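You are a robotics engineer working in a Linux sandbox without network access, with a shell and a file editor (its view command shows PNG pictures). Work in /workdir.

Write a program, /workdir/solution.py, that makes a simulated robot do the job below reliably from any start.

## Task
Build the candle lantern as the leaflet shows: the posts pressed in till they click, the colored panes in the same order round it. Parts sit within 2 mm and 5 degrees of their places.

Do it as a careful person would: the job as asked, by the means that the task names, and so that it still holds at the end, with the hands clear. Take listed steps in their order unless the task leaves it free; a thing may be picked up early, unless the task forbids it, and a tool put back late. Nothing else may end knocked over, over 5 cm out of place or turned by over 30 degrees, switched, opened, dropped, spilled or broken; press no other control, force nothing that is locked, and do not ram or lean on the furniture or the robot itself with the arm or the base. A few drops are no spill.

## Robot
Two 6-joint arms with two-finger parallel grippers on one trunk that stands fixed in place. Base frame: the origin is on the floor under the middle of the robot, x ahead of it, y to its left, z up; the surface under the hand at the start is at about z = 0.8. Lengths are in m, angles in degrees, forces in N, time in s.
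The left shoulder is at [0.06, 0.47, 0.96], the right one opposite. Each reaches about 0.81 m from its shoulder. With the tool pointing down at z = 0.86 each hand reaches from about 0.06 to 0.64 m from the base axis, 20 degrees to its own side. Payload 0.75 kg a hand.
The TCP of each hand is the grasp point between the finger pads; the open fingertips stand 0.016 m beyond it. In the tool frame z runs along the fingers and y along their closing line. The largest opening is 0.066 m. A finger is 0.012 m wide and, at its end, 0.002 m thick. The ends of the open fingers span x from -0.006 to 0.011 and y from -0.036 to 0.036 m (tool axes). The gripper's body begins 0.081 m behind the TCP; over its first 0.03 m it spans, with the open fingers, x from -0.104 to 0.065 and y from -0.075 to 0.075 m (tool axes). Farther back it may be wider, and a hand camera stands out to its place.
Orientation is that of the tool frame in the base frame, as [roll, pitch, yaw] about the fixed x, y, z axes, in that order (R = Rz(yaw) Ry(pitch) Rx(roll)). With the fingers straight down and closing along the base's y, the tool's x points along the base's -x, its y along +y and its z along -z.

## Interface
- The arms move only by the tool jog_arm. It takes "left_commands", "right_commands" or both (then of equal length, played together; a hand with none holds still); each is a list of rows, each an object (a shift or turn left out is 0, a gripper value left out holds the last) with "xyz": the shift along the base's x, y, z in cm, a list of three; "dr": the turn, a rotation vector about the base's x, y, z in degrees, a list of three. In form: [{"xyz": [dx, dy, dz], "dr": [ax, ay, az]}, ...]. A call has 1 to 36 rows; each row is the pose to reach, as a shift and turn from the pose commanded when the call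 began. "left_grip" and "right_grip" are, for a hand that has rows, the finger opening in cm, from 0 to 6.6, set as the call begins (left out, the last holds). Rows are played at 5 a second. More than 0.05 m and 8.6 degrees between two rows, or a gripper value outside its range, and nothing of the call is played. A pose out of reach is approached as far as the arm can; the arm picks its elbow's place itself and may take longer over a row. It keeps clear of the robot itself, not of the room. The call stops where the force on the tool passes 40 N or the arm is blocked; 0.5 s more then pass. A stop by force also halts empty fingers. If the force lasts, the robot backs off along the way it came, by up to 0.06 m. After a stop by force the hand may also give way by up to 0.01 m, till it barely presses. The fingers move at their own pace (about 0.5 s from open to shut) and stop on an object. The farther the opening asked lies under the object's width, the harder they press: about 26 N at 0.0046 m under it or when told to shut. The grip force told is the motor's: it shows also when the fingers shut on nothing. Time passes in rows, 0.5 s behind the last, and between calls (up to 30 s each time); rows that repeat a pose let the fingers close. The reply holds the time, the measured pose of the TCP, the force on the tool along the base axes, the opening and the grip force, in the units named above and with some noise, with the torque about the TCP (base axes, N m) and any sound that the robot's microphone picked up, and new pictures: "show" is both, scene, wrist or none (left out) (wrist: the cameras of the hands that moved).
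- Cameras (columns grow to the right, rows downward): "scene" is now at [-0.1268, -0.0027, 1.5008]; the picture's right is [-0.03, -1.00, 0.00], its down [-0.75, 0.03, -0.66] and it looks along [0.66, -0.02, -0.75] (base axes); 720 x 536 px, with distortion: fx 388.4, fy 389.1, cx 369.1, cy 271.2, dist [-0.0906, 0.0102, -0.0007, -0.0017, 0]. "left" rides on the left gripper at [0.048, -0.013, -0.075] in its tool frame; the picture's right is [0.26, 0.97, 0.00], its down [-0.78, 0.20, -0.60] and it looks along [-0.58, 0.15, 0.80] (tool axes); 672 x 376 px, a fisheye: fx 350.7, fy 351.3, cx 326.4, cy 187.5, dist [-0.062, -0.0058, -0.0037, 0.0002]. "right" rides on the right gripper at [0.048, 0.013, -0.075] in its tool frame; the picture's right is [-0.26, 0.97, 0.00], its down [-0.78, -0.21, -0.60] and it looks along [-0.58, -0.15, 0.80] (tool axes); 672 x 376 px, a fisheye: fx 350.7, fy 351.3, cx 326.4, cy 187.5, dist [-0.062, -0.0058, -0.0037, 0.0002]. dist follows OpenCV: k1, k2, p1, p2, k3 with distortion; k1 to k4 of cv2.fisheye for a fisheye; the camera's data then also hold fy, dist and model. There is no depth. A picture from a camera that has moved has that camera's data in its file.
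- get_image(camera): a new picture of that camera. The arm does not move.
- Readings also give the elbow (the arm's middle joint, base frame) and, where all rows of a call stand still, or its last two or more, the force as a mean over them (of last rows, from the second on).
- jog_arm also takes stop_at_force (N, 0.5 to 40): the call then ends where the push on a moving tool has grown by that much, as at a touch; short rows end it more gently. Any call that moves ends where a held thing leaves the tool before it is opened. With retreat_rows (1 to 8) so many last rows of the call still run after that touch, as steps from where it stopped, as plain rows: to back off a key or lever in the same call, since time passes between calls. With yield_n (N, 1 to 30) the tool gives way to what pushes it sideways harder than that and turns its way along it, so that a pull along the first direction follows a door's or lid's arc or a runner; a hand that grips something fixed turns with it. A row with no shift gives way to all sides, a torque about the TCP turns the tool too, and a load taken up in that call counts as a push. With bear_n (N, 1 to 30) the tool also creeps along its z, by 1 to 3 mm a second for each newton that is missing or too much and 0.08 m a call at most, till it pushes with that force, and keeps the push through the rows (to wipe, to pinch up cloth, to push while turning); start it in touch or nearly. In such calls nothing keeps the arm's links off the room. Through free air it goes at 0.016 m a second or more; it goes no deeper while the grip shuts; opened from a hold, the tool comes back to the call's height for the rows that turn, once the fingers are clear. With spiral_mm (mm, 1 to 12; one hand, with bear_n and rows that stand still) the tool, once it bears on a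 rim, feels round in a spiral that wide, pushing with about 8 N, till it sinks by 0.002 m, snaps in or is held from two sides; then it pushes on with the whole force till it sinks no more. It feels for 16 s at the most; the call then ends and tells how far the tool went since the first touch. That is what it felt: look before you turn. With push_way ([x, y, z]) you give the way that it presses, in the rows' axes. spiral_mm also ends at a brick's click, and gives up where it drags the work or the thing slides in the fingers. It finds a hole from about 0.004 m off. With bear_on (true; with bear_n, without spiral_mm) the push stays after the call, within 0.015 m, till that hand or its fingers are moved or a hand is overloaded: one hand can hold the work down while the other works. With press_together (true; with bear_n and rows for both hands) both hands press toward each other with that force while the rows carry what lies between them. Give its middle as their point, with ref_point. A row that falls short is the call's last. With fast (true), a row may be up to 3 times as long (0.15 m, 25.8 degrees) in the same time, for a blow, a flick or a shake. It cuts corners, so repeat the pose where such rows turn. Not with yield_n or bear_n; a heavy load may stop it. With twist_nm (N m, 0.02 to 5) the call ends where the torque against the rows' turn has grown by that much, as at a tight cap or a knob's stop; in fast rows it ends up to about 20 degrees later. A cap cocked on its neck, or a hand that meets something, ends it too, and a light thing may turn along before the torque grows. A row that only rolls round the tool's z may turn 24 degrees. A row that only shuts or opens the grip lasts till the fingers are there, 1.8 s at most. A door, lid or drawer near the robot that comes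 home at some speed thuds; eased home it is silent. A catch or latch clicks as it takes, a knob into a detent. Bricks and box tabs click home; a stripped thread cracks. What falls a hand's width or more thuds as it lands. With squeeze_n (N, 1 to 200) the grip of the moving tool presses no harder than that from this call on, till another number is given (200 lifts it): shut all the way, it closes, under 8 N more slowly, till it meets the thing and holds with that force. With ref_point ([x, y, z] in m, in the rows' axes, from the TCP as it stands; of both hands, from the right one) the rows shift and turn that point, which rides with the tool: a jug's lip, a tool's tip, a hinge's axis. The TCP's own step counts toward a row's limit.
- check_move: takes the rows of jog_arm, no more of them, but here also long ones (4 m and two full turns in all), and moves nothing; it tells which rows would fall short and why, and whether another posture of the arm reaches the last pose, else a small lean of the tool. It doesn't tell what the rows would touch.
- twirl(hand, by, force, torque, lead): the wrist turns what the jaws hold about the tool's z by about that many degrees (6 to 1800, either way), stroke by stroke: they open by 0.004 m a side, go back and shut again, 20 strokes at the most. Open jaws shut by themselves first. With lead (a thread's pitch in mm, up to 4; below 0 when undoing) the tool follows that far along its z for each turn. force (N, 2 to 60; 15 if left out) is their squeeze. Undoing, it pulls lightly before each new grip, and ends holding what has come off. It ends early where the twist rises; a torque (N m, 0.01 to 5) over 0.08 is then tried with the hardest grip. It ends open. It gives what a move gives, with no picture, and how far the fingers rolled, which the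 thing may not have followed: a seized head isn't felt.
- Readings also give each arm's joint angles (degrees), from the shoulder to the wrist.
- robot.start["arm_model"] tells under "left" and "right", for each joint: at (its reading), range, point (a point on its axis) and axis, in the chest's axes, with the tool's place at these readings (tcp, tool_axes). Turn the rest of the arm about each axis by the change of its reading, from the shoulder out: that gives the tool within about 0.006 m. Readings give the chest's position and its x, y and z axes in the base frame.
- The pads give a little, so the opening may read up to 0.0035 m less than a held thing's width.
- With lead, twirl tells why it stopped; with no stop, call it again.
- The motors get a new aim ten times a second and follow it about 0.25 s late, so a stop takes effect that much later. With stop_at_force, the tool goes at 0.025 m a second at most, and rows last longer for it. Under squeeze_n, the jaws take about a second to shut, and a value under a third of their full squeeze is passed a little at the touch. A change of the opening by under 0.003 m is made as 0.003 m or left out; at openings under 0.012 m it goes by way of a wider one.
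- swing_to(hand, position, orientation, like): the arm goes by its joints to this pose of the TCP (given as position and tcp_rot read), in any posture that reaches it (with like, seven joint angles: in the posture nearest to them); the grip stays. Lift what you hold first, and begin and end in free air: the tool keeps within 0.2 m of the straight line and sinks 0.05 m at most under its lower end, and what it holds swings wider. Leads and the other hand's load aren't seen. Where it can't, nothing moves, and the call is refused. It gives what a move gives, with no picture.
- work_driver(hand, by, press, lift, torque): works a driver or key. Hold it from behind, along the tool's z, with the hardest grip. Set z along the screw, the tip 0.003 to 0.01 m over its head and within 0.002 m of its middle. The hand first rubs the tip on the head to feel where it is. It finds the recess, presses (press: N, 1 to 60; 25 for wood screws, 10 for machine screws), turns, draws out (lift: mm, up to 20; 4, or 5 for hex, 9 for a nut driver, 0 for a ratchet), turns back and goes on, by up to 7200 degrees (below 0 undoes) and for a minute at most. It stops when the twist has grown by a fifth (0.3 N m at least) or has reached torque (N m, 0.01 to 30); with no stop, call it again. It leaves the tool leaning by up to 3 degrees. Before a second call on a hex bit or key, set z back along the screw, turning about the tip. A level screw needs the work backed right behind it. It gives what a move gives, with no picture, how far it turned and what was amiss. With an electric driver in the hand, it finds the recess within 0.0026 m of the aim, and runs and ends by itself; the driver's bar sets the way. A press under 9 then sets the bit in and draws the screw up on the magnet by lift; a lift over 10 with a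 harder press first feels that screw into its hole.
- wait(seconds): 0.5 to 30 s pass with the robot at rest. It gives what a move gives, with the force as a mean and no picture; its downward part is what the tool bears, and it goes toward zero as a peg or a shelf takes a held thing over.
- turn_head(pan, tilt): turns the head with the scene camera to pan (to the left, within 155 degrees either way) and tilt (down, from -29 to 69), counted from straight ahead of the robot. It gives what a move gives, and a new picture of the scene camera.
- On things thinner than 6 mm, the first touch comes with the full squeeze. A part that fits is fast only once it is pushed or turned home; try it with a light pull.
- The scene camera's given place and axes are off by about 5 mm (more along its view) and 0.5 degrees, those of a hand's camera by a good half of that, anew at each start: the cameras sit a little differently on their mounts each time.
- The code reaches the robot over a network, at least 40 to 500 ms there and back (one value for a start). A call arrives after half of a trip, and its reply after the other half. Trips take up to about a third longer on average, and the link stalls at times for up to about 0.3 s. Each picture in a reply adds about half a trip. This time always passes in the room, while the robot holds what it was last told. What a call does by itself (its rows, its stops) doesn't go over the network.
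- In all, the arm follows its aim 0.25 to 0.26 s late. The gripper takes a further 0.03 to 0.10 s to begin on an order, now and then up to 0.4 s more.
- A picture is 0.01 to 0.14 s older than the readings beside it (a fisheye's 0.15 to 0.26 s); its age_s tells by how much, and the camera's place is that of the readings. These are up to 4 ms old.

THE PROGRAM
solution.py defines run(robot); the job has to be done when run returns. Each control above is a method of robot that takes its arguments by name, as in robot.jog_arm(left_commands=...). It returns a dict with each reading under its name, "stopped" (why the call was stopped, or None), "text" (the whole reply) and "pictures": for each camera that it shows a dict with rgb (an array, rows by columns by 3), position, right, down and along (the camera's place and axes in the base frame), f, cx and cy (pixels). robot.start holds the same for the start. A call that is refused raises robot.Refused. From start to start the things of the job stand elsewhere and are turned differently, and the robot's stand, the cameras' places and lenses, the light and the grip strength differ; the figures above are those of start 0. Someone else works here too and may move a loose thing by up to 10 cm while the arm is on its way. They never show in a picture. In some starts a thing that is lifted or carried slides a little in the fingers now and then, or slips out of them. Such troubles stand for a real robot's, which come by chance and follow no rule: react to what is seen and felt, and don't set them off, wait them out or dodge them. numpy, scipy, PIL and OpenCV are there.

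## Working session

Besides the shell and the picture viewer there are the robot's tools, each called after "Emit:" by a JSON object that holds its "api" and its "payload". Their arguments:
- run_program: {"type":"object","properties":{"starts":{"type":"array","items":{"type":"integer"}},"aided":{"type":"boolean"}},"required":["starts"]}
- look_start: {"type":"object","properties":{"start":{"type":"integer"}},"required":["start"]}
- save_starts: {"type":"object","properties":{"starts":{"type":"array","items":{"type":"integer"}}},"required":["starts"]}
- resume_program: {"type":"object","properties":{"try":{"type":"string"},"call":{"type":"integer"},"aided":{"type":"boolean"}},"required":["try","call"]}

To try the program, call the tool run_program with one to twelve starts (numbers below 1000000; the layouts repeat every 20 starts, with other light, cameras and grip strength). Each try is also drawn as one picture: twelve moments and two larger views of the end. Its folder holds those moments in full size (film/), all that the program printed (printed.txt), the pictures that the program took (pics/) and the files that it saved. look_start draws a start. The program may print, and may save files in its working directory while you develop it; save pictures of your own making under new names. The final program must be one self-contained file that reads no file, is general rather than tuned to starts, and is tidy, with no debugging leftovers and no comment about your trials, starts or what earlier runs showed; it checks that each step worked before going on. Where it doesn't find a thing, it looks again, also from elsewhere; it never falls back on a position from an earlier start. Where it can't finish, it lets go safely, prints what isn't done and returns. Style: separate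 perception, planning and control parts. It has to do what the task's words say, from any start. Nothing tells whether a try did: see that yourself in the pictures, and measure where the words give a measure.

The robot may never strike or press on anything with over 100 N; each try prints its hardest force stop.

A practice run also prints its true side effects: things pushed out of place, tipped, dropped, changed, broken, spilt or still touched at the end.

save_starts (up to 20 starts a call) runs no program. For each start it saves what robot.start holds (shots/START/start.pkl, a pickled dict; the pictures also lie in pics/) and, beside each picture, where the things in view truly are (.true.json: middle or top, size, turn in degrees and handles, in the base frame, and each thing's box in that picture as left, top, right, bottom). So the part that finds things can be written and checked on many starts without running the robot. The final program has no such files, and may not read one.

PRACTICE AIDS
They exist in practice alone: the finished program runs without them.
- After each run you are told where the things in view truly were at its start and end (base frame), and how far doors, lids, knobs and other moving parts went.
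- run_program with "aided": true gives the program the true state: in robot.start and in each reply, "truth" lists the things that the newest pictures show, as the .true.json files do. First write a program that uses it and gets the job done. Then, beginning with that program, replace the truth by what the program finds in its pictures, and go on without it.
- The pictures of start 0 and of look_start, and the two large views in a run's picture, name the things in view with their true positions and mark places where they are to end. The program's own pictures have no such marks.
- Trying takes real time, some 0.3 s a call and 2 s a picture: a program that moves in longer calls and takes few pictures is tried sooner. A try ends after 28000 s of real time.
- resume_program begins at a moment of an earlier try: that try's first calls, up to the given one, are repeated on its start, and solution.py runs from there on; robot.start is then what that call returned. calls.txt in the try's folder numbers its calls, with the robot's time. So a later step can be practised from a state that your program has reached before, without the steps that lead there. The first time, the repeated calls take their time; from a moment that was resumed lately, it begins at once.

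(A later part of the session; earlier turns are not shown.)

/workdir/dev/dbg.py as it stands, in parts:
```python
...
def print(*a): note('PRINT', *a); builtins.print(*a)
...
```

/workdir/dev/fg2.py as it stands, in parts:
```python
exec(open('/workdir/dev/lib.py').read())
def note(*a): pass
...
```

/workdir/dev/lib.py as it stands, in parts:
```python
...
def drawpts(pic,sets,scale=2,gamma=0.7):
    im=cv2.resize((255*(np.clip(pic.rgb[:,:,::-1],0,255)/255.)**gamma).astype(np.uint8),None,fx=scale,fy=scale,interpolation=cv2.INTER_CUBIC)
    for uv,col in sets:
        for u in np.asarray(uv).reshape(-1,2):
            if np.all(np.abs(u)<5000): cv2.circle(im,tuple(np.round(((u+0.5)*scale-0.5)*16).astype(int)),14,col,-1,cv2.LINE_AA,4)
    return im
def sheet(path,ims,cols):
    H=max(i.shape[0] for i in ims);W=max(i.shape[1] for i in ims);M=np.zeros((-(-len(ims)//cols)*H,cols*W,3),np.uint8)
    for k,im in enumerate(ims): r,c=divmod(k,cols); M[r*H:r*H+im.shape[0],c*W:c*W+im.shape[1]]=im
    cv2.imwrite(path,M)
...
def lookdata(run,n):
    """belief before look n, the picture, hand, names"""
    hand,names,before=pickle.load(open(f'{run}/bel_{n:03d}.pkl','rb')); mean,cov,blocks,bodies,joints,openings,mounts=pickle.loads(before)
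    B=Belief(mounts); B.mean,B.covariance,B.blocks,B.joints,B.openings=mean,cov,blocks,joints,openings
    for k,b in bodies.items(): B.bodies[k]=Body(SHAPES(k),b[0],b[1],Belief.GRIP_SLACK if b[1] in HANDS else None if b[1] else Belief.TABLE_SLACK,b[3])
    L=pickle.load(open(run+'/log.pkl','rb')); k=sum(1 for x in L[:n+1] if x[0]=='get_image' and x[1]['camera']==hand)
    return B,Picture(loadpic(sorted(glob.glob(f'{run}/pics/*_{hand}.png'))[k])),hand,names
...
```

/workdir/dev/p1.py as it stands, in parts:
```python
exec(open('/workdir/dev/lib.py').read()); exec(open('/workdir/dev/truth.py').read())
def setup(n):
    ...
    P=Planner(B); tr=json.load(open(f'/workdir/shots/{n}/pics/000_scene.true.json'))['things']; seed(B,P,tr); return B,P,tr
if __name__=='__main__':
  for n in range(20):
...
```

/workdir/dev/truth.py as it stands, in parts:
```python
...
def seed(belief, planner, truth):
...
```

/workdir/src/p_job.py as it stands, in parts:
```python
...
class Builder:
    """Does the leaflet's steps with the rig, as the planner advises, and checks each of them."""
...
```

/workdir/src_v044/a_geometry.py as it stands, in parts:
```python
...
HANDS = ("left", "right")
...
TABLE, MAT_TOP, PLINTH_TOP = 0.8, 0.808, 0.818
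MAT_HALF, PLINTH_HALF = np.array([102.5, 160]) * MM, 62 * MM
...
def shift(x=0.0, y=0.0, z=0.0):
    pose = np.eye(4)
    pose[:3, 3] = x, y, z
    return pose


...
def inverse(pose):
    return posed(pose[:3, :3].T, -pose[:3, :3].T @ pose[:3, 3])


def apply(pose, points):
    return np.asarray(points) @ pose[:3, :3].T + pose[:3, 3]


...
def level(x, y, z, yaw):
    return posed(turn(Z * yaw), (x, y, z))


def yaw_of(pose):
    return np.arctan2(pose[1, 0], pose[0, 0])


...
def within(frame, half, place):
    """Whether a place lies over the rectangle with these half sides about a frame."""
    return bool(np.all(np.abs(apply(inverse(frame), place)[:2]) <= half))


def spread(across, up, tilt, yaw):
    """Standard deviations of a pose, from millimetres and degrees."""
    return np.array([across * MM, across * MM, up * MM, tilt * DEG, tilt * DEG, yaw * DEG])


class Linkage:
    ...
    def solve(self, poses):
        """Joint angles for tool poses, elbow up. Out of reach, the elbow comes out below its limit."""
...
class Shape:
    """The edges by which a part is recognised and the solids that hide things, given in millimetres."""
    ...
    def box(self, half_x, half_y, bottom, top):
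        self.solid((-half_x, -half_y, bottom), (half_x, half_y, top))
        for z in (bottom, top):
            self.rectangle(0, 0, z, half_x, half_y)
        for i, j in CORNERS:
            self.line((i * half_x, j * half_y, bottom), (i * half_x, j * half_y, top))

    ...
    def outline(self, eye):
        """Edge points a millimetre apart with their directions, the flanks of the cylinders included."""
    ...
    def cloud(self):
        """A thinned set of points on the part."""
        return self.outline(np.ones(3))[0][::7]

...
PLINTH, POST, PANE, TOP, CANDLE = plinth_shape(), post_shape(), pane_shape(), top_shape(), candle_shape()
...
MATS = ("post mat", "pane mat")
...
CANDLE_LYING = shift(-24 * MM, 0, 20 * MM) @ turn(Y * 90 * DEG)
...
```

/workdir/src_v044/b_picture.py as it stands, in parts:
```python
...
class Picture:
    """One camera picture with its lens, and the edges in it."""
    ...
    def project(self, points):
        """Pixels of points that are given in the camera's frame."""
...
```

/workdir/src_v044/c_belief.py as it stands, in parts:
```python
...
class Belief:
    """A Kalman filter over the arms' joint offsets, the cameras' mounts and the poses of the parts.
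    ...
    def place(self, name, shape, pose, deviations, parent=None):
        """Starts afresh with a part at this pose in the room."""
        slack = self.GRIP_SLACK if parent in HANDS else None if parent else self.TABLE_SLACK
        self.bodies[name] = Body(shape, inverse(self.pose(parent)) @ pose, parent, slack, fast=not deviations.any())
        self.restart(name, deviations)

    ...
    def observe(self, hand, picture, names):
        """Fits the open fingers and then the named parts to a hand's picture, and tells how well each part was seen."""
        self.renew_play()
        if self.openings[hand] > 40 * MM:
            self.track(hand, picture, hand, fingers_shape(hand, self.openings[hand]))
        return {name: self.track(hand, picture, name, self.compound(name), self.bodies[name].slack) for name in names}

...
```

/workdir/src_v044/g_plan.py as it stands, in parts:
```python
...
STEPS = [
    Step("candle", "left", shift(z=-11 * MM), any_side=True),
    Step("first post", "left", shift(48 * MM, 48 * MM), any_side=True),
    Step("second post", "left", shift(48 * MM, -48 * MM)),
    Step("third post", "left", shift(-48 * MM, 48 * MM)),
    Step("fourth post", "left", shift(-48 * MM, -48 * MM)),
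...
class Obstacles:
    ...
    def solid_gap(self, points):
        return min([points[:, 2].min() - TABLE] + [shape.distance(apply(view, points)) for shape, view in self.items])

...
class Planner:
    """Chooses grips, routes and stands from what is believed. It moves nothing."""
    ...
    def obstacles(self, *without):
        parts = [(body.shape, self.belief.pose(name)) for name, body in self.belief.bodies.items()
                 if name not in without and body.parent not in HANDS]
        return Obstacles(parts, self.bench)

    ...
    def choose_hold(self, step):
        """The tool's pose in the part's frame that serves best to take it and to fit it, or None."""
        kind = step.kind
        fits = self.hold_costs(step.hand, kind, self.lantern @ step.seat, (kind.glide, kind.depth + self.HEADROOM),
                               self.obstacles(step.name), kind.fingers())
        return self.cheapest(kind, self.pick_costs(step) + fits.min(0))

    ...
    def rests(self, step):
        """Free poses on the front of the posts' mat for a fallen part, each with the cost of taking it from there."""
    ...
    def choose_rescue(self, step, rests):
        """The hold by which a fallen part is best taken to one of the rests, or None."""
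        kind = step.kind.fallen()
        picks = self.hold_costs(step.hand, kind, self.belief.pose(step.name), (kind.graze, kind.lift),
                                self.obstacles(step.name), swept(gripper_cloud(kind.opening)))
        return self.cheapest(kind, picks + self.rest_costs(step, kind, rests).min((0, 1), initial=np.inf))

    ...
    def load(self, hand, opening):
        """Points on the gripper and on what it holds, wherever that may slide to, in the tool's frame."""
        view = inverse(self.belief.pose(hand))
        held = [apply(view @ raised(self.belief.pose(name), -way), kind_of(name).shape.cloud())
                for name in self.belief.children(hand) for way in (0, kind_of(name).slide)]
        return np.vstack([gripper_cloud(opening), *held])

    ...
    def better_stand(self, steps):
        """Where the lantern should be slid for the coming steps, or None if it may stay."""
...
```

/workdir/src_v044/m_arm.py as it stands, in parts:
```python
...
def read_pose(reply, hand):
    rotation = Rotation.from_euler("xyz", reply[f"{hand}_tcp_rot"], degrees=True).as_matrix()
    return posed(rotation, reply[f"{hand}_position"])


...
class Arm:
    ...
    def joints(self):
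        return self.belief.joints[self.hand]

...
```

```bash
cd /workdir && ls runs/048_start146 runs/048_start146/pics | head -100; cat runs/048_start146/printed.txt; cat dev/y4.py dev/y4c.py dev/mock.py dev/lib.py dev/mk.sh dev/dbg.py dev/y2.py
```

```text
runs/048_start146:
calls.txt
film
film.png
pics
printed.txt
solution.py

runs/048_start146/pics:
000_left.json
000_left.png
000_right.json
000_right.png
000_scene.json
000_scene.png
007_scene.json
007_scene.png
010_left.json
010_left.png
013_left.json
013_left.png
015_left.json
015_left.png
018_left.json
018_left.png
021_left.json
021_left.png
023_left.json
023_left.png
036_left.json
036_left.png
039_left.json
039_left.png
041_left.json
041_left.png
046_left.json
046_left.png
054_scene.json
054_scene.png
057_left.json
057_left.png
059_left.json
059_left.png
062_left.json
062_left.png
064_left.json
064_left.png
067_left.json
067_left.png
069_left.json
069_left.png
072_left.json
072_left.png
077_scene.json
077_scene.png
080_left.json
080_left.png
082_left.json
082_left.png
084_left.json
084_left.png
087_left.json
087_left.png
089_left.json
089_left.png
091_left.json
091_left.png
094_left.json
094_left.png
099_scene.json
099_scene.png
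102_left.json
102_left.png
104_left.json
104_left.png
106_left.json
106_left.png
109_left.json
109_left.png
111_left.json
111_left.png
113_left.json
113_left.png
116_left.json
116_left.png
118_left.json
118_left.png
123_scene.json
123_scene.png
125_left.json
125_left.png
128_left.json
128_left.png
130_left.json
130_left.png
132_left.json
132_left.png
134_left.json
134_left.png
137_left.json
While fitting the candle: the left arm was stopped: stopped in row 18 (left hand): the held thing left the tool; the commanded pose is now the measured one.
While fitting the candle: the candle is out of reach.
While fitting the candle: the candle is out of reach.
While fitting the candle: the candle is out of reach.
While fitting the candle: the candle is out of reach.
Not done: the candle is not fitted; the first post is not fitted; the second post is not fitted; the third post is not fitted; the fourth post is not fitted; the pink pane is not fitted; the blue pane is not fitted; the green pane is not fitted; the yellow pane is not fitted; the top is not fitted.
def experiment(robot):
    """lets each listed part fall once, early on its way, to practise the recovery"""
    b = Builder(robot)
    class Enough(Exception): pass
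    real_do = b.do
    def do(step):
        if STEPS.index(step) >= LAST: raise Enough
        real_do(step)
    b.do = do
    real, dropped, rnd = b.carry, set(), np.random.default_rng(int(robot.start['left_position'][0] * 1e4))
    def carry(step, seat):
        if any(d in step.name for d in DROP) and step.name not in dropped:
            dropped.add(step.name); arm = b.arms[step.hand]
            rim = apply(b.belief.pose("plinth") @ seat, Z * (step.kind.foot + step.kind.depth))
            goal = b.planner.within_reach(step.hand, b.tool_for(step, seat, step.kind.depth + max(.022, b.planner.lantern_top() + .02 - rim[2])), rim)
            route = b.planner.route(step.hand, goal, arm.opening)[0]
            here = arm.tool[:3, 3]; far = rnd.uniform(.005, .06)
            k = next((i for i, p in enumerate(route) if np.linalg.norm((p[:3, 3] - here)[:2]) > far), len(route) - 2)
            arm.move(*route[:k + 1], raised(route[k], RAISE * (step.name == 'candle')))
            wob = arm.tool @ turn(unit(rnd.normal(size=3) * (1, 1, 0)) * WOBBLE * DEG)
            if np.isfinite(arm.linkage.strain(wob)): arm.move(wob)
            arm.grip(min(.066, arm.opening + .025)); arm.grip(0)
            note('DROPPED', step.name, fmt(arm.tool))
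            raise Mishap('practice drop')
        return real(step, seat)
    b.carry = carry
    try: b.build()
    except Enough: pass
    except Exception:
        import traceback; print(traceback.format_exc())
    print('END', b.rig.reply['time_s'], 'left', [s.name for s in b.steps if STEPS.index(s) < LAST], b.doubts)
LAST, DROP, WOBBLE, RAISE = 2, ('candle', 'first'), 30, .02
import sys,os,pickle,json
os.makedirs('/workdir/tmp/mock',exist_ok=True); os.chdir('/workdir/tmp/mock')
exec(open('/workdir/solution.py').read())
CL=gripper_cloud(.066)
class Mock:
    class Refused(Exception): pass
    def __init__(s,n):
        s.start=pickle.load(open(f'/workdir/shots/{n}/start.pkl','rb')); s.start['truth']=json.load(open(f'/workdir/shots/{n}/pics/000_scene.true.json'))['things']
        s.aim={h:read_pose(s.start,h) for h in HANDS}; s.w={h:.066 for h in HANDS}; s.t=0; s.q={h:Linkage(h).solve(s.aim[h]) for h in HANDS}; s.pics=0
    def reply(s):
        r={'time_s':s.t,'stopped':None,'heard':'snap','truth':[]}
        for h in HANDS:
            T=Linkage(h).tool(s.q[h]); r[h+'_position']=T[:3,3]; r[h+'_tcp_rot']=Rotation.from_matrix(T[:3,:3]).as_euler('xyz',degrees=True); r[h+'_width']=max(s.w[h],.036 if s.w[h]==0 else 0); r[h+'_contact_force']=[0,0,0]
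        return r
    def settle(s,h):
        a=Arm.__new__(Arm); a.linkage=Linkage(h); c=a.linkage.solve(s.aim[h]); c=2*c-a.resting(c)
        if np.any(c<Linkage.LOW-3*DEG) or np.any(c>Linkage.HIGH+3*DEG): print('LIMIT',h,c/DEG)
        s.q[h]=s.q[h]+.05*(c-s.q[h]); s.q[h]=np.clip(s.q[h],c-Arm.BAND,c+Arm.BAND)
    def swing_to(s,hand,position,orientation):
        s.aim[hand]=posed(Rotation.from_euler('xyz',orientation,degrees=True).as_matrix(),position); s.settle(hand); s.t+=1; return s.reply()
    def turn_head(s,pan,tilt): return {**s.reply(),'pictures':s.start['pictures']}
    def jog_arm(s,**k):
        for h in HANDS:
            if h+'_commands' in k:
                a=s.aim[h]; assert 1<=len(k[h+'_commands'])<=36
                for c in k[h+'_commands']:
                    n=posed(turn(np.array(c['dr'])*DEG)@a,a[:3,3]+np.array(c['xyz'])/100); d,g=gap_between(s.aim[h],n); assert d<.05 and g<8.6*DEG; s.aim[h]=n; s.settle(h); s.t+=.2; s.gap=min(getattr(s,'gap',1),GRIPPER.distance(apply(inverse(s.aim[OTHER[h]])@n,CL)))
                if h+'_grip' in k: s.w[h]=k[h+'_grip']/100
        s.t+=.7; return s.reply()
def picture(self,camera): self.robot.r.t+=1; self.robot.r.pics+=1
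Rig.picture=picture; Belief.observe=lambda s,h,p,names:{n:Sighting(100,1) for n in names}; Belief.recognise=lambda *a: False; Belief.tell_ends=Belief.follow_slide=lambda *a: True
Builder.feels_held=lambda s,step: True
for n in map(int,sys.argv[1:]):
    if os.path.exists('out.txt'): os.remove('out.txt')
    m=Mock(n); t0=time.process_time(); run(m); o=open('out.txt').read(); builtins.print(n,'cpu %.0f'%(time.process_time()-t0),'pics',m.pics,'handgap %.0f'%(m.gap/MM),'limits',o.count('LIMIT'),o[o.find('Traceback'):] if 'Traceback' in o else o.splitlines()[-1])
import glob,pickle,json,sys,time
from scipy.optimize import least_squares
exec(''.join(open(f).read() for f in sorted(glob.glob('/workdir/src/[a-y]_*.py'))))
np.set_printoptions(linewidth=200,suppress=True,precision=2)
def rtool(r,h): return posed(Rotation.from_euler('xyz',r[h+'_tcp_rot'],degrees=True).as_matrix(),r[h+'_position'])
def drawpts(pic,sets,scale=2,gamma=0.7):
    im=cv2.resize((255*(np.clip(pic.rgb[:,:,::-1],0,255)/255.)**gamma).astype(np.uint8),None,fx=scale,fy=scale,interpolation=cv2.INTER_CUBIC)
    for uv,col in sets:
        for u in np.asarray(uv).reshape(-1,2):
            if np.all(np.abs(u)<5000): cv2.circle(im,tuple(np.round(((u+0.5)*scale-0.5)*16).astype(int)),14,col,-1,cv2.LINE_AA,4)
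    return im
def sheet(path,ims,cols):
    H=max(i.shape[0] for i in ims);W=max(i.shape[1] for i in ims);M=np.zeros((-(-len(ims)//cols)*H,cols*W,3),np.uint8)
    for k,im in enumerate(ims): r,c=divmod(k,cols); M[r*H:r*H+im.shape[0],c*W:c*W+im.shape[1]]=im
    cv2.imwrite(path,M)
def label(im,t,y=14): cv2.putText(im,t,(4,y),0,0.5,(0,0,255),1); return im
def commands(L,h):
    """per call: (index, list of commanded joints per row, reply)"""
    K=Linkage(h); aim=rtool(L[0][2],h); out=[]
    for i,(n,k,r) in enumerate(L):
        if n=='swing_to' and k['hand']==h: aim=posed(Rotation.from_euler('xyz',k['orientation'],degrees=True).as_matrix(),k['position']); out.append((i,np.array([K.solve(aim)]),r)) if 'like' in k else 0
        if h+'_commands' in k:
            P=[posed(turn(np.array(c['dr'])*DEG)@aim,aim[:3,3]+np.array(c['xyz'])/100) for c in k[h+'_commands']]; aim=P[-1]
            if r['stopped']: aim=rtool(r,h)
            out.append((i,np.array([K.solve(p) for p in P]),r))
    return out
class _R: pass
def armof(h):
    a=Arm.__new__(Arm); a.linkage=Linkage(h); return a
SHAPES=lambda n: MAT if n in MATS else kind_of(n).shape
def loadpic(path):
    d=json.load(open(path[:-4]+'.json')); d['rgb']=cv2.imread(path)[:,:,::-1]; return d
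def lookdata(run,n):
    """belief before look n, the picture, hand, names"""
    hand,names,before=pickle.load(open(f'{run}/bel_{n:03d}.pkl','rb')); mean,cov,blocks,bodies,joints,openings,mounts=pickle.loads(before)
    B=Belief(mounts); B.mean,B.covariance,B.blocks,B.joints,B.openings=mean,cov,blocks,joints,openings
    for k,b in bodies.items(): B.bodies[k]=Body(SHAPES(k),b[0],b[1],Belief.GRIP_SLACK if b[1] in HANDS else None if b[1] else Belief.TABLE_SLACK,b[3])
    L=pickle.load(open(run+'/log.pkl','rb')); k=sum(1 for x in L[:n+1] if x[0]=='get_image' and x[1]['camera']==hand)
    return B,Picture(loadpic(sorted(glob.glob(f'{run}/pics/*_{hand}.png'))[k])),hand,names
def zoom(pic,sets,centre,half,size=600,flip=True):
    s=size/(2*half); x,y=centre
    M=np.array([[s,0,-(x-half)*s+(s-1)/2*0],[0,s,-(y-half)*s]]); im=cv2.warpAffine((255*(pic.rgb[:,:,::-1]/255.)**.7).astype(np.uint8),M,(size,size),flags=cv2.INTER_CUBIC)
    for uv,col in sets:
        for u in np.asarray(uv).reshape(-1,2):
            if np.all(np.abs(u)<3000): cv2.circle(im,tuple(np.round((M@[*u,1])*16).astype(int).tolist()),18,col,-1,cv2.LINE_AA,4)
    return im[::-1,::-1].copy() if flip else im
#!/bin/bash
cd /workdir; cat src/[a-y]_*.py dev/truth.py dev/dbg.py "$@" > solution.py; python3 -m py_compile solution.py && echo built


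# ---- development helpers
import pickle, time
np.set_printoptions(linewidth=200, suppress=True, precision=2)
class Logged:
    def __init__(s, robot):
        s.r, s.start, s.Refused, s.log = robot, robot.start, robot.Refused, [('start', {}, robot.start)]
    def __getattr__(s, name):
        def f(**kw):
            out = getattr(s.r, name)(**kw)
            s.log.append((name, kw, {a: b for a, b in out.items() if a != 'pictures'}))
            return out
        return f
    def save(s):
        slim = [(n, k, {a: b for a, b in r.items() if a != 'pictures'}) for n, k, r in s.log]
        pickle.dump(slim, open('log.pkl', 'wb'))
def truth_of(reply, name, near=None):
    ts = [t for t in reply.get('truth', []) if name in t['name']]
    if near is not None: ts.sort(key=lambda t: np.linalg.norm(np.array(t['centre'][:2]) - near[:2]))
    return [(t['centre'], t['yaw'], t['tilt']) for t in ts[:1]]
def fmt(T):
    s = step_of(T); return '%s mm %s deg' % ((s[:3] / MM).round(2), (s[3:] / DEG).round(1))
def overlay(belief, hand, picture, names, tag):
    im = cv2.resize((255 * (picture.rgb[:, :, ::-1] / 255.) ** .7).astype(np.uint8), None, fx=2, fy=2, interpolation=cv2.INTER_CUBIC)
    for k, n in enumerate(names):
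        T = belief.relative(n, (hand, 'mount')); P, D = belief.visible_edges(picture, (hand, 'mount'), n, belief.compound(n), T)
        for u in picture.project(apply(T, P)):
            cv2.circle(im, tuple(np.round(((u + .5) * 2 - .5) * 16).astype(int).tolist()), 14, [(0, 255, 0), (255, 255, 0), (255, 0, 255), (0, 255, 255)][k % 4], -1, cv2.LINE_AA, 4)
    cv2.imwrite('ov_%s.jpg' % tag, im[::-1, ::-1])
real_observe, LOGGED = Belief.observe, []
def dbg_observe(self, hand, pic, names):
    n = len(LOGGED[-1].log) - 1
    before = pickle.dumps((self.mean, self.covariance, self.blocks, {k: (b.pose, b.parent, None, b.fast) for k, b in self.bodies.items()}, self.joints, self.openings, self.mounts))
    open('bel_%03d.pkl' % n, 'wb').write(pickle.dumps((hand, names, before)))
    seen = real_observe(self, hand, pic, names)
    overlay(self, hand, pic, names, '%03d_%s' % (n, hand))
    note('  look', n, hand, ' '.join('%s:%d/%.2f' % (k, v.points, v.match) for k, v in seen.items()))
    return seen
Belief.observe = dbg_observe
def status(arm, tag=''):
    r = arm.rig.reply; h = arm.hand
    note(tag, '#%d t%.0f' % (len(arm.rig.robot.log) - 1, r['time_s']), 'F', r[h + '_contact_force'], 'w', r[h + '_width'], r['stopped'] or '', *[(k, r[k]) for k in r if not k.startswith(('left_', 'right_', 'chest', 'head', 'time', 'text', 'truth', 'pict', 'stopp')) and 'allow' not in k])
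def run(robot):
    robot = Logged(robot); LOGGED.append(robot)
    try: experiment(robot)
    finally: robot.save()
import builtins
def note(*a): open('out.txt', 'a').write(' '.join(map(str, a)) + '\n')
def print(*a): note('PRINT', *a); builtins.print(*a)
def true_offset(builder, name, seat):
    r = builder.rig.robot.log[-1][2]; tr = r.get('truth') or []
    pl = [true_pose(t)[1] for t in tr if t['name'] == 'lantern plinth']
    P = builder.belief.pose('plinth') @ seat
    ts = [t for t in tr if t['name'] in TRUE_KINDS and name.endswith(true_pose(t)[0])]
    if not ts: return 'no truth'
    t = min(ts, key=lambda t: np.linalg.norm(true_pose(t)[1][:3, 3] - P[:3, 3]))
    return 'true', t['centre'], t['yaw'], t['tilt'], ('rel', (apply(inverse(pl[0]), true_pose(t)[1][:3, 3]) / MM).round(1).tolist()) if pl else ''
def experiment(robot):
    b = Builder(robot)
    try: b.build()
    except Exception:
        import traceback; print(traceback.format_exc())
    print('END', b.rig.reply['time_s'], 'left', [s.name for s in b.steps])
```

```bash
cd /workdir && python3 - <<'E'
import cv2,numpy as np
d='runs/048_start146/pics/'
ims=[cv2.imread(d+n) for n in ('054_scene.png',)]
a=cv2.resize(ims[0][130:400,100:500],None,fx=2,fy=2,interpolation=cv2.INTER_CUBIC)
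b=[cv2.imread(d+n)[::-1,::-1] for n in ('062_left.png','069_left.png','072_left.png','046_left.png')]
M=np.zeros((540+376*2,1344,3),np.uint8); M[:540,:800]=a
for k,im in enumerate(b): M[540+376*(k//2):540+376*(k//2+1),672*(k%2):672*(k%2+1)]=im
cv2.imwrite('tmp/v146.png',M)
E
sed -n 35,75p runs/048_start146/calls.txt | cut -c1-200
```

```text
35 85.6 s get_image
36 90.7 s jog_arm
37 92.2 s jog_arm
38 93.0 s swing_to
39 100.5 s jog_arm
40 101.3 s swing_to
41 102.4 s turn_head
42 117.9 s jog_arm
43 118.0 s get_image
44 122.7 s jog_arm
45 122.8 s get_image
46 126.2 s jog_arm
47 126.3 s get_image
48 130.3 s jog_arm
49 130.4 s get_image
50 136.0 s jog_arm
51 136.1 s get_image
52 139.7 s jog_arm
53 139.8 s get_image
54 145.1 s jog_arm
55 145.2 s get_image
56 156.2 s swing_to
57 163.0 s jog_arm
58 163.9 s swing_to
59 164.9 s turn_head
60 180.5 s jog_arm
61 180.6 s get_image
62 186.0 s jog_arm
63 186.1 s get_image
64 189.8 s jog_arm
65 189.9 s get_image
66 194.1 s jog_arm
67 194.2 s get_image
68 199.9 s jog_arm
69 200.0 s get_image
70 204.3 s jog_arm
71 204.4 s get_image
72 209.2 s jog_arm
73 209.3 s get_image
74 219.9 s swing_to
75 226.2 s jog_arm
```

View /workdir/tmp/v146.png

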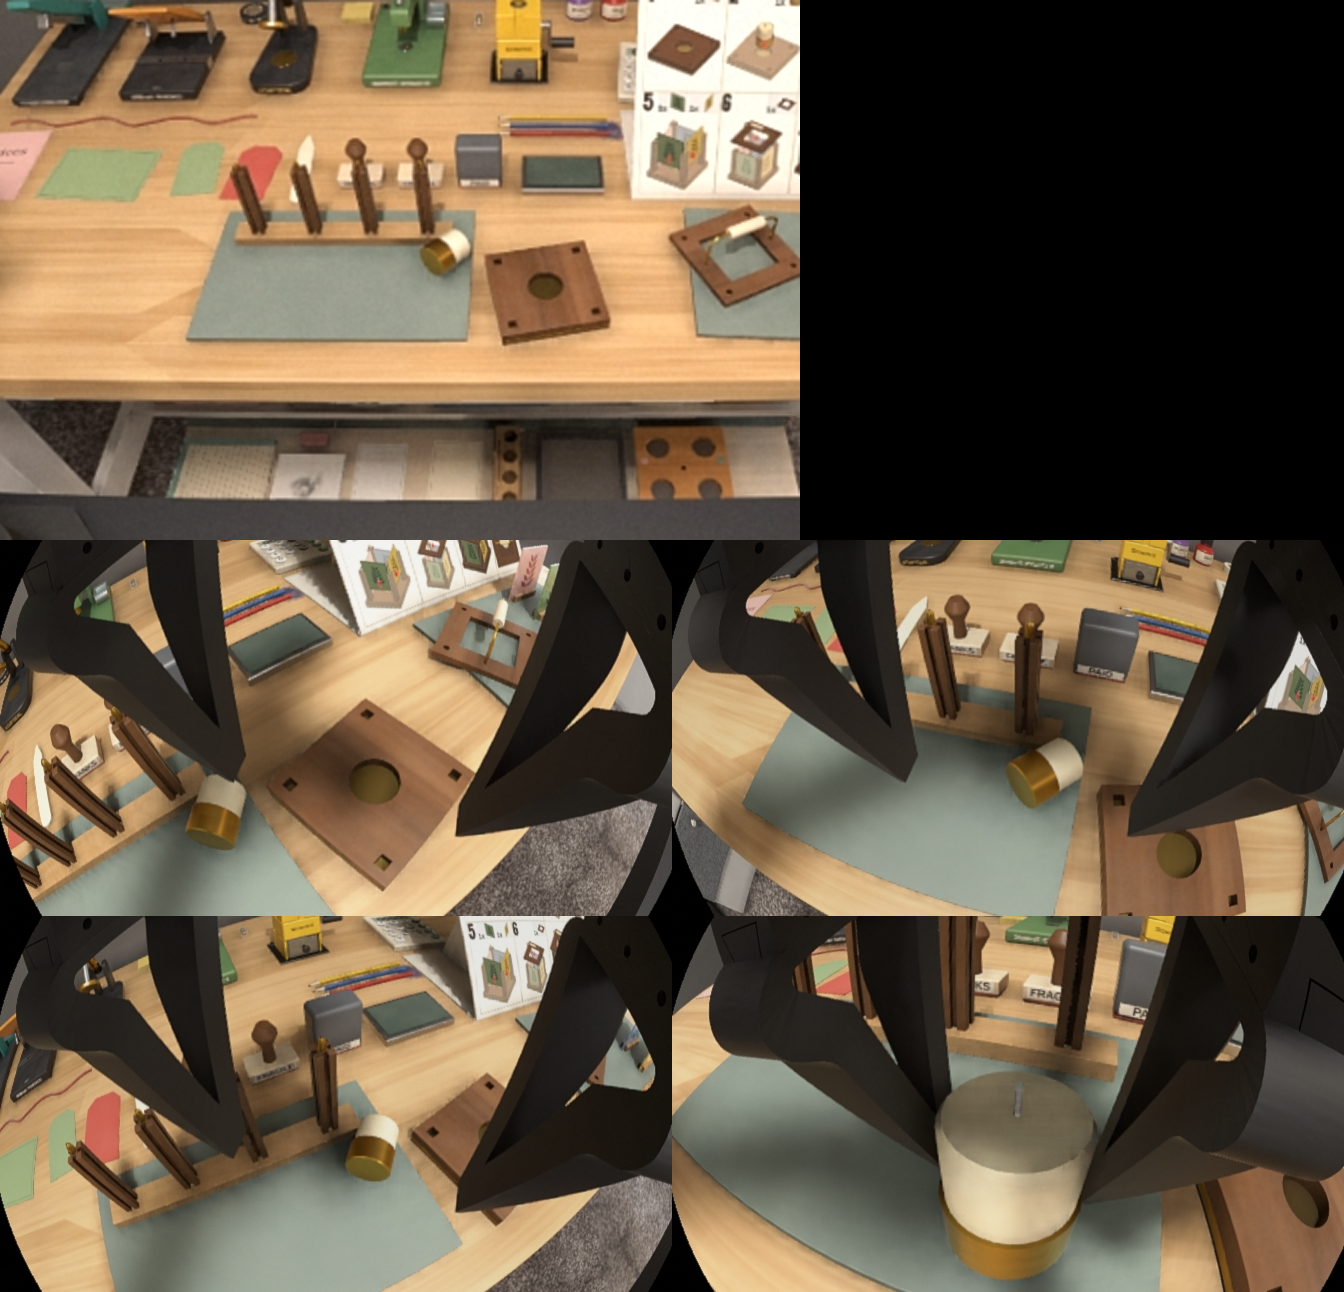

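```bash
cd /workdir && cat dev/truth.py dev/mock2.py dev/ed.py dev/final.py; python3 - <<'E'
import json
t=json.load(open('/workdir/shots/6/pics/000_scene.true.json'))['things']
for x in t: 
    if any(k in x['name'] for k in ('candle','post','plinth','board','mat','rack','top')): print({k:v for k,v in x.items() if k!='box'})
E
```

```text
# ---- development helpers: seeding from the truth
TRUE_KINDS = {'lantern plinth': ('plinth', 9), 'votive candle': ('candle', -24), 'lantern top': ('top', -28.5), 'grooved post': ('post', -50.5)}
TRUE_KINDS.update({c + ' pane': (c + ' pane', -49) for c in ('pink', 'blue', 'green', 'yellow')})
def true_pose(t):
    name, dz = TRUE_KINDS[t['name']]
    R = turn(Z * t['yaw'] * DEG)
    return name, posed(R, np.array(t['centre']) + Z * dz * MM)
def seed(belief, planner, truth):
    posts = sorted([t for t in truth if t['name'] == 'grooved post'], key=lambda t: t['centre'][1])
    for t in truth:
        if t['name'] in TRUE_KINDS:
            name, pose = true_pose(t)
            if name == 'post': name = ('first', 'second', 'third', 'fourth')[posts.index(t)] + ' post'
            belief.place(name, kind_of(name).shape, pose, spread(4, .5 if name == 'plinth' else 1, .2 if name == 'plinth' else 1, 2))
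    posts = [belief.pose(n) for n in belief.bodies if n.endswith('post')]; panes = [belief.pose(n) for n in belief.bodies if n.endswith('pane')]
    mats = [level(*np.mean(posts, 0)[:2, 3], MAT_TOP, wrap(yaw_of(posts[0]), np.pi / 2)) @ shift(x=-.055), level(*np.mean(panes, 0)[:2, 3], MAT_TOP, wrap(yaw_of(panes[0]), np.pi / 2)) @ shift(y=.065)]
    for n, T in zip(MATS, mats): belief.place(n, MAT, T, spread(3, .5, .2, 1))
    planner.boards = mats
"""mock runs on made-up layouts (planner only): python3 dev/mock2.py SOLUTION SEED..."""
import sys, os
source, seeds = sys.argv[1], [int(a) for a in sys.argv[2:]]
text = open('/workdir/dev/mock.py').read()
text = text.replace("'/workdir/solution.py'", repr(source)).replace('/workdir/tmp/mock', '/workdir/tmp/mock%d' % os.getpid())
exec(text[:text.index('for n in map(int')])
def layout(seed):
    r = np.random.default_rng(seed); u = r.uniform
    x = u(.355, .535); y = u(.205, .44); yaw = u(-3, 3) * DEG
    posts = level(x, y, MAT_TOP, yaw + u(-2, 2) * DEG)
    panes = level(x + u(-.025, .028), y - u(.55, .625), MAT_TOP, yaw + u(-3, 3) * DEG)
    things = {'post mat': posts, 'pane mat': panes}
    for n, p in zip(('first', 'second', 'third', 'fourth'), Survey.RACKS['post'][1]): things[n + ' post'] = posts @ shift(*p)
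    for n, p in zip(('yellow', 'blue', 'green', 'pink'), Survey.RACKS['pane'][1]): things[n + ' pane'] = panes @ shift(*p) @ turn(Z * 90 * DEG)
    while True:
        plinth = level(x + u(-.045, .042), (posts[1, 3] + panes[1, 3]) / 2 + u(-.035, .045), PLINTH_TOP, u(-np.pi / 4, np.pi / 4))
        if min(squares_gap(plinth[None], m, MAT_HALF)[0] for m in (posts, panes)) > .005: break
    for _ in range(1000):
        top = level(panes[0, 3] + u(-.08, .045), panes[1, 3] + u(.065, .135), MAT_TOP, u(-np.pi, np.pi))
        if squares_gap(plinth[None], top, np.array([.062, .062]))[0] > .008 and squares_gap(top[None], panes @ shift(y=-.065), np.array([.09, .05]))[0] > .003: break
    while True:
        cx, cy = u(-.118, .148), u(-.176, .176)
        lying = u() < .15
        if abs(cx - .055) > .036 + .012 * lying or abs(cy) > .155:
            z = MAT_TOP if abs(cx) < .1025 and abs(cy) < .16 else TABLE
            candle = posed(np.eye(4), (*apply(posts, (cx, cy, 0))[:2], z)) @ (turn(Z * u(0, 7)) @ CANDLE_LYING if lying else shift())
            if squares_gap(plinth[None], level(*candle[:3, 3], 0), np.array([.025, .025]))[0] > .01: break
    things.update(plinth=plinth, top=top, candle=candle)
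    return things, 'mat %.0f %.0f candle %.0f %.0f %s' % (x / MM, y / MM, cx / MM, cy / MM, 'lying' * lying)
class Flat:
    def __init__(s, mats): s.floors = [(m, MAT_HALF) for m in mats]
    resting = Survey.resting
def survey(self):
    if not self.surveys:
        for n, T in THINGS.items(): self.belief.place(n, MAT if n in MATS else kind_of(n).shape, T, spread(2, 1, 1, 1))
    for n, T in THINGS.items():
        if n not in self.belief.bodies: self.belief.place(n, kind_of(n).shape, T, spread(2, 1, 1, 1))
    self.guesses = {n: [Guess(self.belief.pose(n), spread(2, 1, 1, 1))] for n in THINGS}
    self.surveys.append(Flat([THINGS[m] for m in MATS])); self.oriented.clear()
Builder.survey = survey
Belief.tell_ends = lambda *a: True
Builder.fell_into_place = lambda *a: False
for seed in seeds:
    if os.path.exists('out.txt'): os.remove('out.txt')
    THINGS, tag = layout(seed)
    m = Mock(0); t0 = time.process_time(); run(m); o = open('out.txt').read()
    open('/workdir/tmp/mock_out/%d.txt' % seed, 'w').write(o)
    prints = [l[6:] for l in o.splitlines() if l.startswith('PRINT')]
    builtins.print(seed, tag, 'cpu %.0f' % (time.process_time() - t0), 'gap %.0f' % (getattr(m, 'gap', 1) / MM), 'lim', o.count('LIMIT'), 'strokes', o.count('stroke '), 'rests', o.count('\nrest '),
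                   o[o.find('Traceback'):] if 'Traceback' in o else ' | '.join(dict.fromkeys(prints)), flush=True)
def sub(path, old, new, count=1):
    path='/workdir/src/'+{'a':'a_geometry','b':'b_picture','c':'c_belief','d':'d_survey','g':'g_plan','m':'m_arm','p':'p_job'}[path]+'.py'
    s=open(path).read(); assert s.count(old)>=1,(path,old); open(path,'w').write(s.replace(old,new,count))
def cut(path, start, end, new):
    path='/workdir/src/'+{'a':'a_geometry','b':'b_picture','c':'c_belief','d':'d_survey','g':'g_plan','m':'m_arm','p':'p_job'}[path]+'.py'
    s=open(path).read(); a=s.index(start); b=s.index(end,a) if end else len(s); open(path,'w').write(s[:a]+new+s[b:])
"""concatenates src into the tidy solution.py, without the development calls"""
import glob, re, sys, py_compile
text = ''.join(open(f).read() for f in sorted(glob.glob('/workdir/src/[a-y]_*.py')))
lines = [l for l in text.split('\n') if not re.match(r'\s*(note\(|status\(|self\.score = score)', l)]
out = '\n'.join(lines).rstrip('\n') + '\n'
assert not re.search(r'\b(note|status|fmt|true_offset)\(', out)
path = sys.argv[1] if len(sys.argv) > 1 else '/workdir/solution.py'
open(path, 'w').write(out)
py_compile.compile(path, doraise=True)
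print(len(lines), 'lines; longest', max(map(len, lines)), '; over 120:', sum(len(l) > 120 for l in lines))
{'name': 'lantern plinth', 'centre': [0.465, -0.051, 0.809], 'size': [0.124, 0.124, 0.018], 'yaw': -168.0, 'tilt': 0, 'foot_top_z': [0.8, 0.818]}
{'name': 'votive candle', 'centre': [0.413, 0.131, 0.832], 'size': [0.04, 0.04, 0.048], 'yaw': -179.0, 'tilt': 0, 'foot_top_z': [0.808, 0.856]}
{'name': 'lantern top', 'centre': [0.506, -0.252, 0.836], 'size': [0.124, 0.124, 0.057], 'yaw': -64.0, 'tilt': 0, 'foot_top_z': [0.808, 0.865]}
{'name': 'grooved post', 'centre': [0.539, 0.339, 0.87], 'size': [0.016, 0.016, 0.121], 'yaw': -90.0, 'tilt': 0, 'foot_top_z': [0.81, 0.931]}
{'name': 'grooved post', 'centre': [0.539, 0.269, 0.87], 'size': [0.016, 0.016, 0.121], 'yaw': -90.0, 'tilt': 0, 'foot_top_z': [0.81, 0.931]}
{'name': 'grooved post', 'centre': [0.539, 0.199, 0.87], 'size': [0.016, 0.016, 0.121], 'yaw': -90.0, 'tilt': 0, 'foot_top_z': [0.81, 0.931]}
{'name': 'grooved post', 'centre': [0.539, 0.129, 0.87], 'size': [0.016, 0.016, 0.121], 'yaw': -90.0, 'tilt': 0, 'foot_top_z': [0.81, 0.931]}
{'name': 'pane board', 'centre': [0.48, -0.351, 0.81], 'size': [0.32, 0.205, 0.02], 'yaw': -93.0, 'tilt': 0, 'foot_top_z': [0.8, 0.82]}
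```

```bash
cd /workdir && cat > dev/cov.py <<'E'
"""planner coverage for a fallen candle: python3 dev/cov.py N_PER_LAYOUT"""
import sys
def note(*a): pass
def status(*a): pass
exec(open('/workdir/dev/lib.py').read()); exec(open('/workdir/dev/truth.py').read())
def world(n):
    st=pickle.load(open(f'/workdir/shots/{n}/start.pkl','rb')); tr=json.load(open(f'/workdir/shots/{n}/pics/000_scene.true.json'))['things']
    B=Belief({h:inverse(read_pose(st,h))@Picture(st['pictures'][h]).pose for h in HANDS})
    for h in HANDS: B.joints[h]=B.linkages[h].solve(Builder.PARKS[h]); B.openings[h]=.066
    P=Planner(B); seed(B,P,tr); return B,P
def strip(B): return B.pose(MATS[0])@shift(x=.055)
def free(B,P,pose):
    pts=apply(pose,CANDLE.cloud()); 
    if P.obstacles('candle',*MATS).solid_gap(pts+Z*1e-3)<0: return False
    loc=apply(inverse(strip(B)),pts)
    return not np.any((np.abs(loc[:,0])<.013)&(np.abs(loc[:,1])<.13)&(loc[:,2]<.012))
def lying(B,xy,yaw):
    z=MAT_TOP if any(within(B.pose(m),MAT_HALF,np.r_[xy,0]) for m in MATS) else TABLE
    if within(B.pose('plinth'),PLINTH_HALF,np.r_[xy,0]): z=PLINTH_TOP
    return level(*xy,z,yaw)@CANDLE_LYING
def sample(B,P,r,c0):
    """dropped somewhere on the way to the plinth, then rolled on for a while or till it meets something"""
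    while True:
        xy=c0+r.uniform(0,1)*(B.pose('plinth')[:2,3]-c0)+r.normal(0,.025,2); yaw=r.uniform(-np.pi,np.pi)
        if not free(B,P,lying(B,xy,yaw)): continue
        way=np.array([-np.sin(yaw),np.cos(yaw)])*r.choice([-1,1])
        for _ in range(int(r.exponential(.08)/.003)):
            nxt=lying(B,xy+way*.003,yaw)
            if not free(B,P,nxt) or nxt[2,3]>lying(B,xy,yaw)[2,3]+.004: break
            xy=xy+way*.003
        if -.14<apply(inverse(P.bench),np.r_[xy,0])[0]<.15: return lying(B,xy,yaw)
def verdict(P,step):
    if P.choose_hold(step) is not None: return 'direct'
    return 'rescue' if P.choose_rescue(step,P.rests(step)) is not None else 'none'
if __name__=='__main__':
    from collections import Counter
    total=Counter(); fails=[]
    for n in range(20):
        try: B,P=world(n)
        except Exception as e: print(n,'skip',repr(e)); continue
        if 'candle' not in B.bodies or 'plinth' not in B.bodies: print(n,'skip'); continue
        r=np.random.default_rng(n); c0=B.pose('candle')[:2,3]; step=STEPS[0]; c=Counter()
        goal=P.better_stand([s for s in STEPS if s.hand=='left'])
        if goal is not None: B.place('plinth',PLINTH,goal@inverse(P.quarter),spread(1,1,1,1))
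        for k in range(int(sys.argv[1])):
            pose=sample(B,P,r,c0); B.place('candle',CANDLE,pose,spread(1,1,1,1)); v=verdict(P,step); c[v]+=1
            if v=='none': fails.append((n,B.pose('plinth'),pose))
        print(n,B.pose(MATS[0])[:2,3],dict(c),flush=True); total+=c
    print(total); pickle.dump(fails,open('/workdir/tmp/covfails.pkl','wb'))
E
export OMP_NUM_THREADS=1; time python3 dev/cov.py 10
```

```text
0 [0.38 0.31] {'direct': 4, 'none': 3, 'rescue': 3}
1 [0.42 0.43] {'direct': 3, 'rescue': 6, 'none': 1}
2 [0.38 0.26] {'none': 3, 'direct': 5, 'rescue': 2}
3 [0.38 0.35] {'rescue': 3, 'direct': 5, 'none': 2}
4 [0.37 0.39] {'direct': 7, 'none': 2, 'rescue': 1}
5 [0.36 0.34] {'none': 2, 'rescue': 3, 'direct': 5}
6 [0.48 0.23] {'rescue': 5, 'direct': 5}
7 [0.48 0.22] {'direct': 3, 'rescue': 7}
Still running in the background as job /tmp/bash_jobs.1000/3af1b8a9db5d (pid 21371).
```

```bash
cd /workdir && kill -- -$(cat /tmp/bash_jobs.1000/3af1b8a9db5d/pid); cat > dev/strip.py <<'E'
def note(*a): pass
def status(*a): pass
exec(open('/workdir/dev/lib.py').read()); exec(open('/workdir/dev/truth.py').read())
import glob
runs=[r for r in sorted(glob.glob('/workdir/runs/044_*')) if os.path.exists(r+'/log.pkl')] if (os:=__import__('os')) else 0
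print(runs)
run=runs[0]; ims=[]
for f in sorted(glob.glob(run+'/bel_*.pkl')):
    n=int(f[-7:-4]); hand,names,_=pickle.load(open(f,'rb'))
    if hand=='left' and names and names[0] in('first post','second post') and len(ims)<4:
        B,pic,hand,names=lookdata(run,n)
        if B.bodies[names[0]].parent is not None: continue
        B.observe(hand,pic,names)
        posts=[B.pose(k) for k in B.bodies if k.endswith('post') and B.bodies[k].parent is None]
        P0=B.pose(names[0]); y={'first':-.105,'second':-.035}[names[0].split()[0]]
        M=level(*P0[:2,3],P0[2,3]-.012,yaw_of(B.pose(MATS[0])))@shift(0,-y)
        S=Shape(); S.box(12,130,0,12)
        pts=S.outline(np.ones(3))[0][::2]
        ims.append(drawpts(pic,[(pic.project(apply(inverse(B.pose((hand,'mount')))@M,pts)),(0,255,0))],scale=1.3)[::-1,::-1].copy())
sheet('/workdir/tmp/strip.png',ims,2)
E
export OMP_NUM_THREADS=1; python3 dev/strip.py
```

```text
['/workdir/runs/044_start2007', '/workdir/runs/044_start2011', '/workdir/runs/044_start2016', '/workdir/runs/044_start2019']
```

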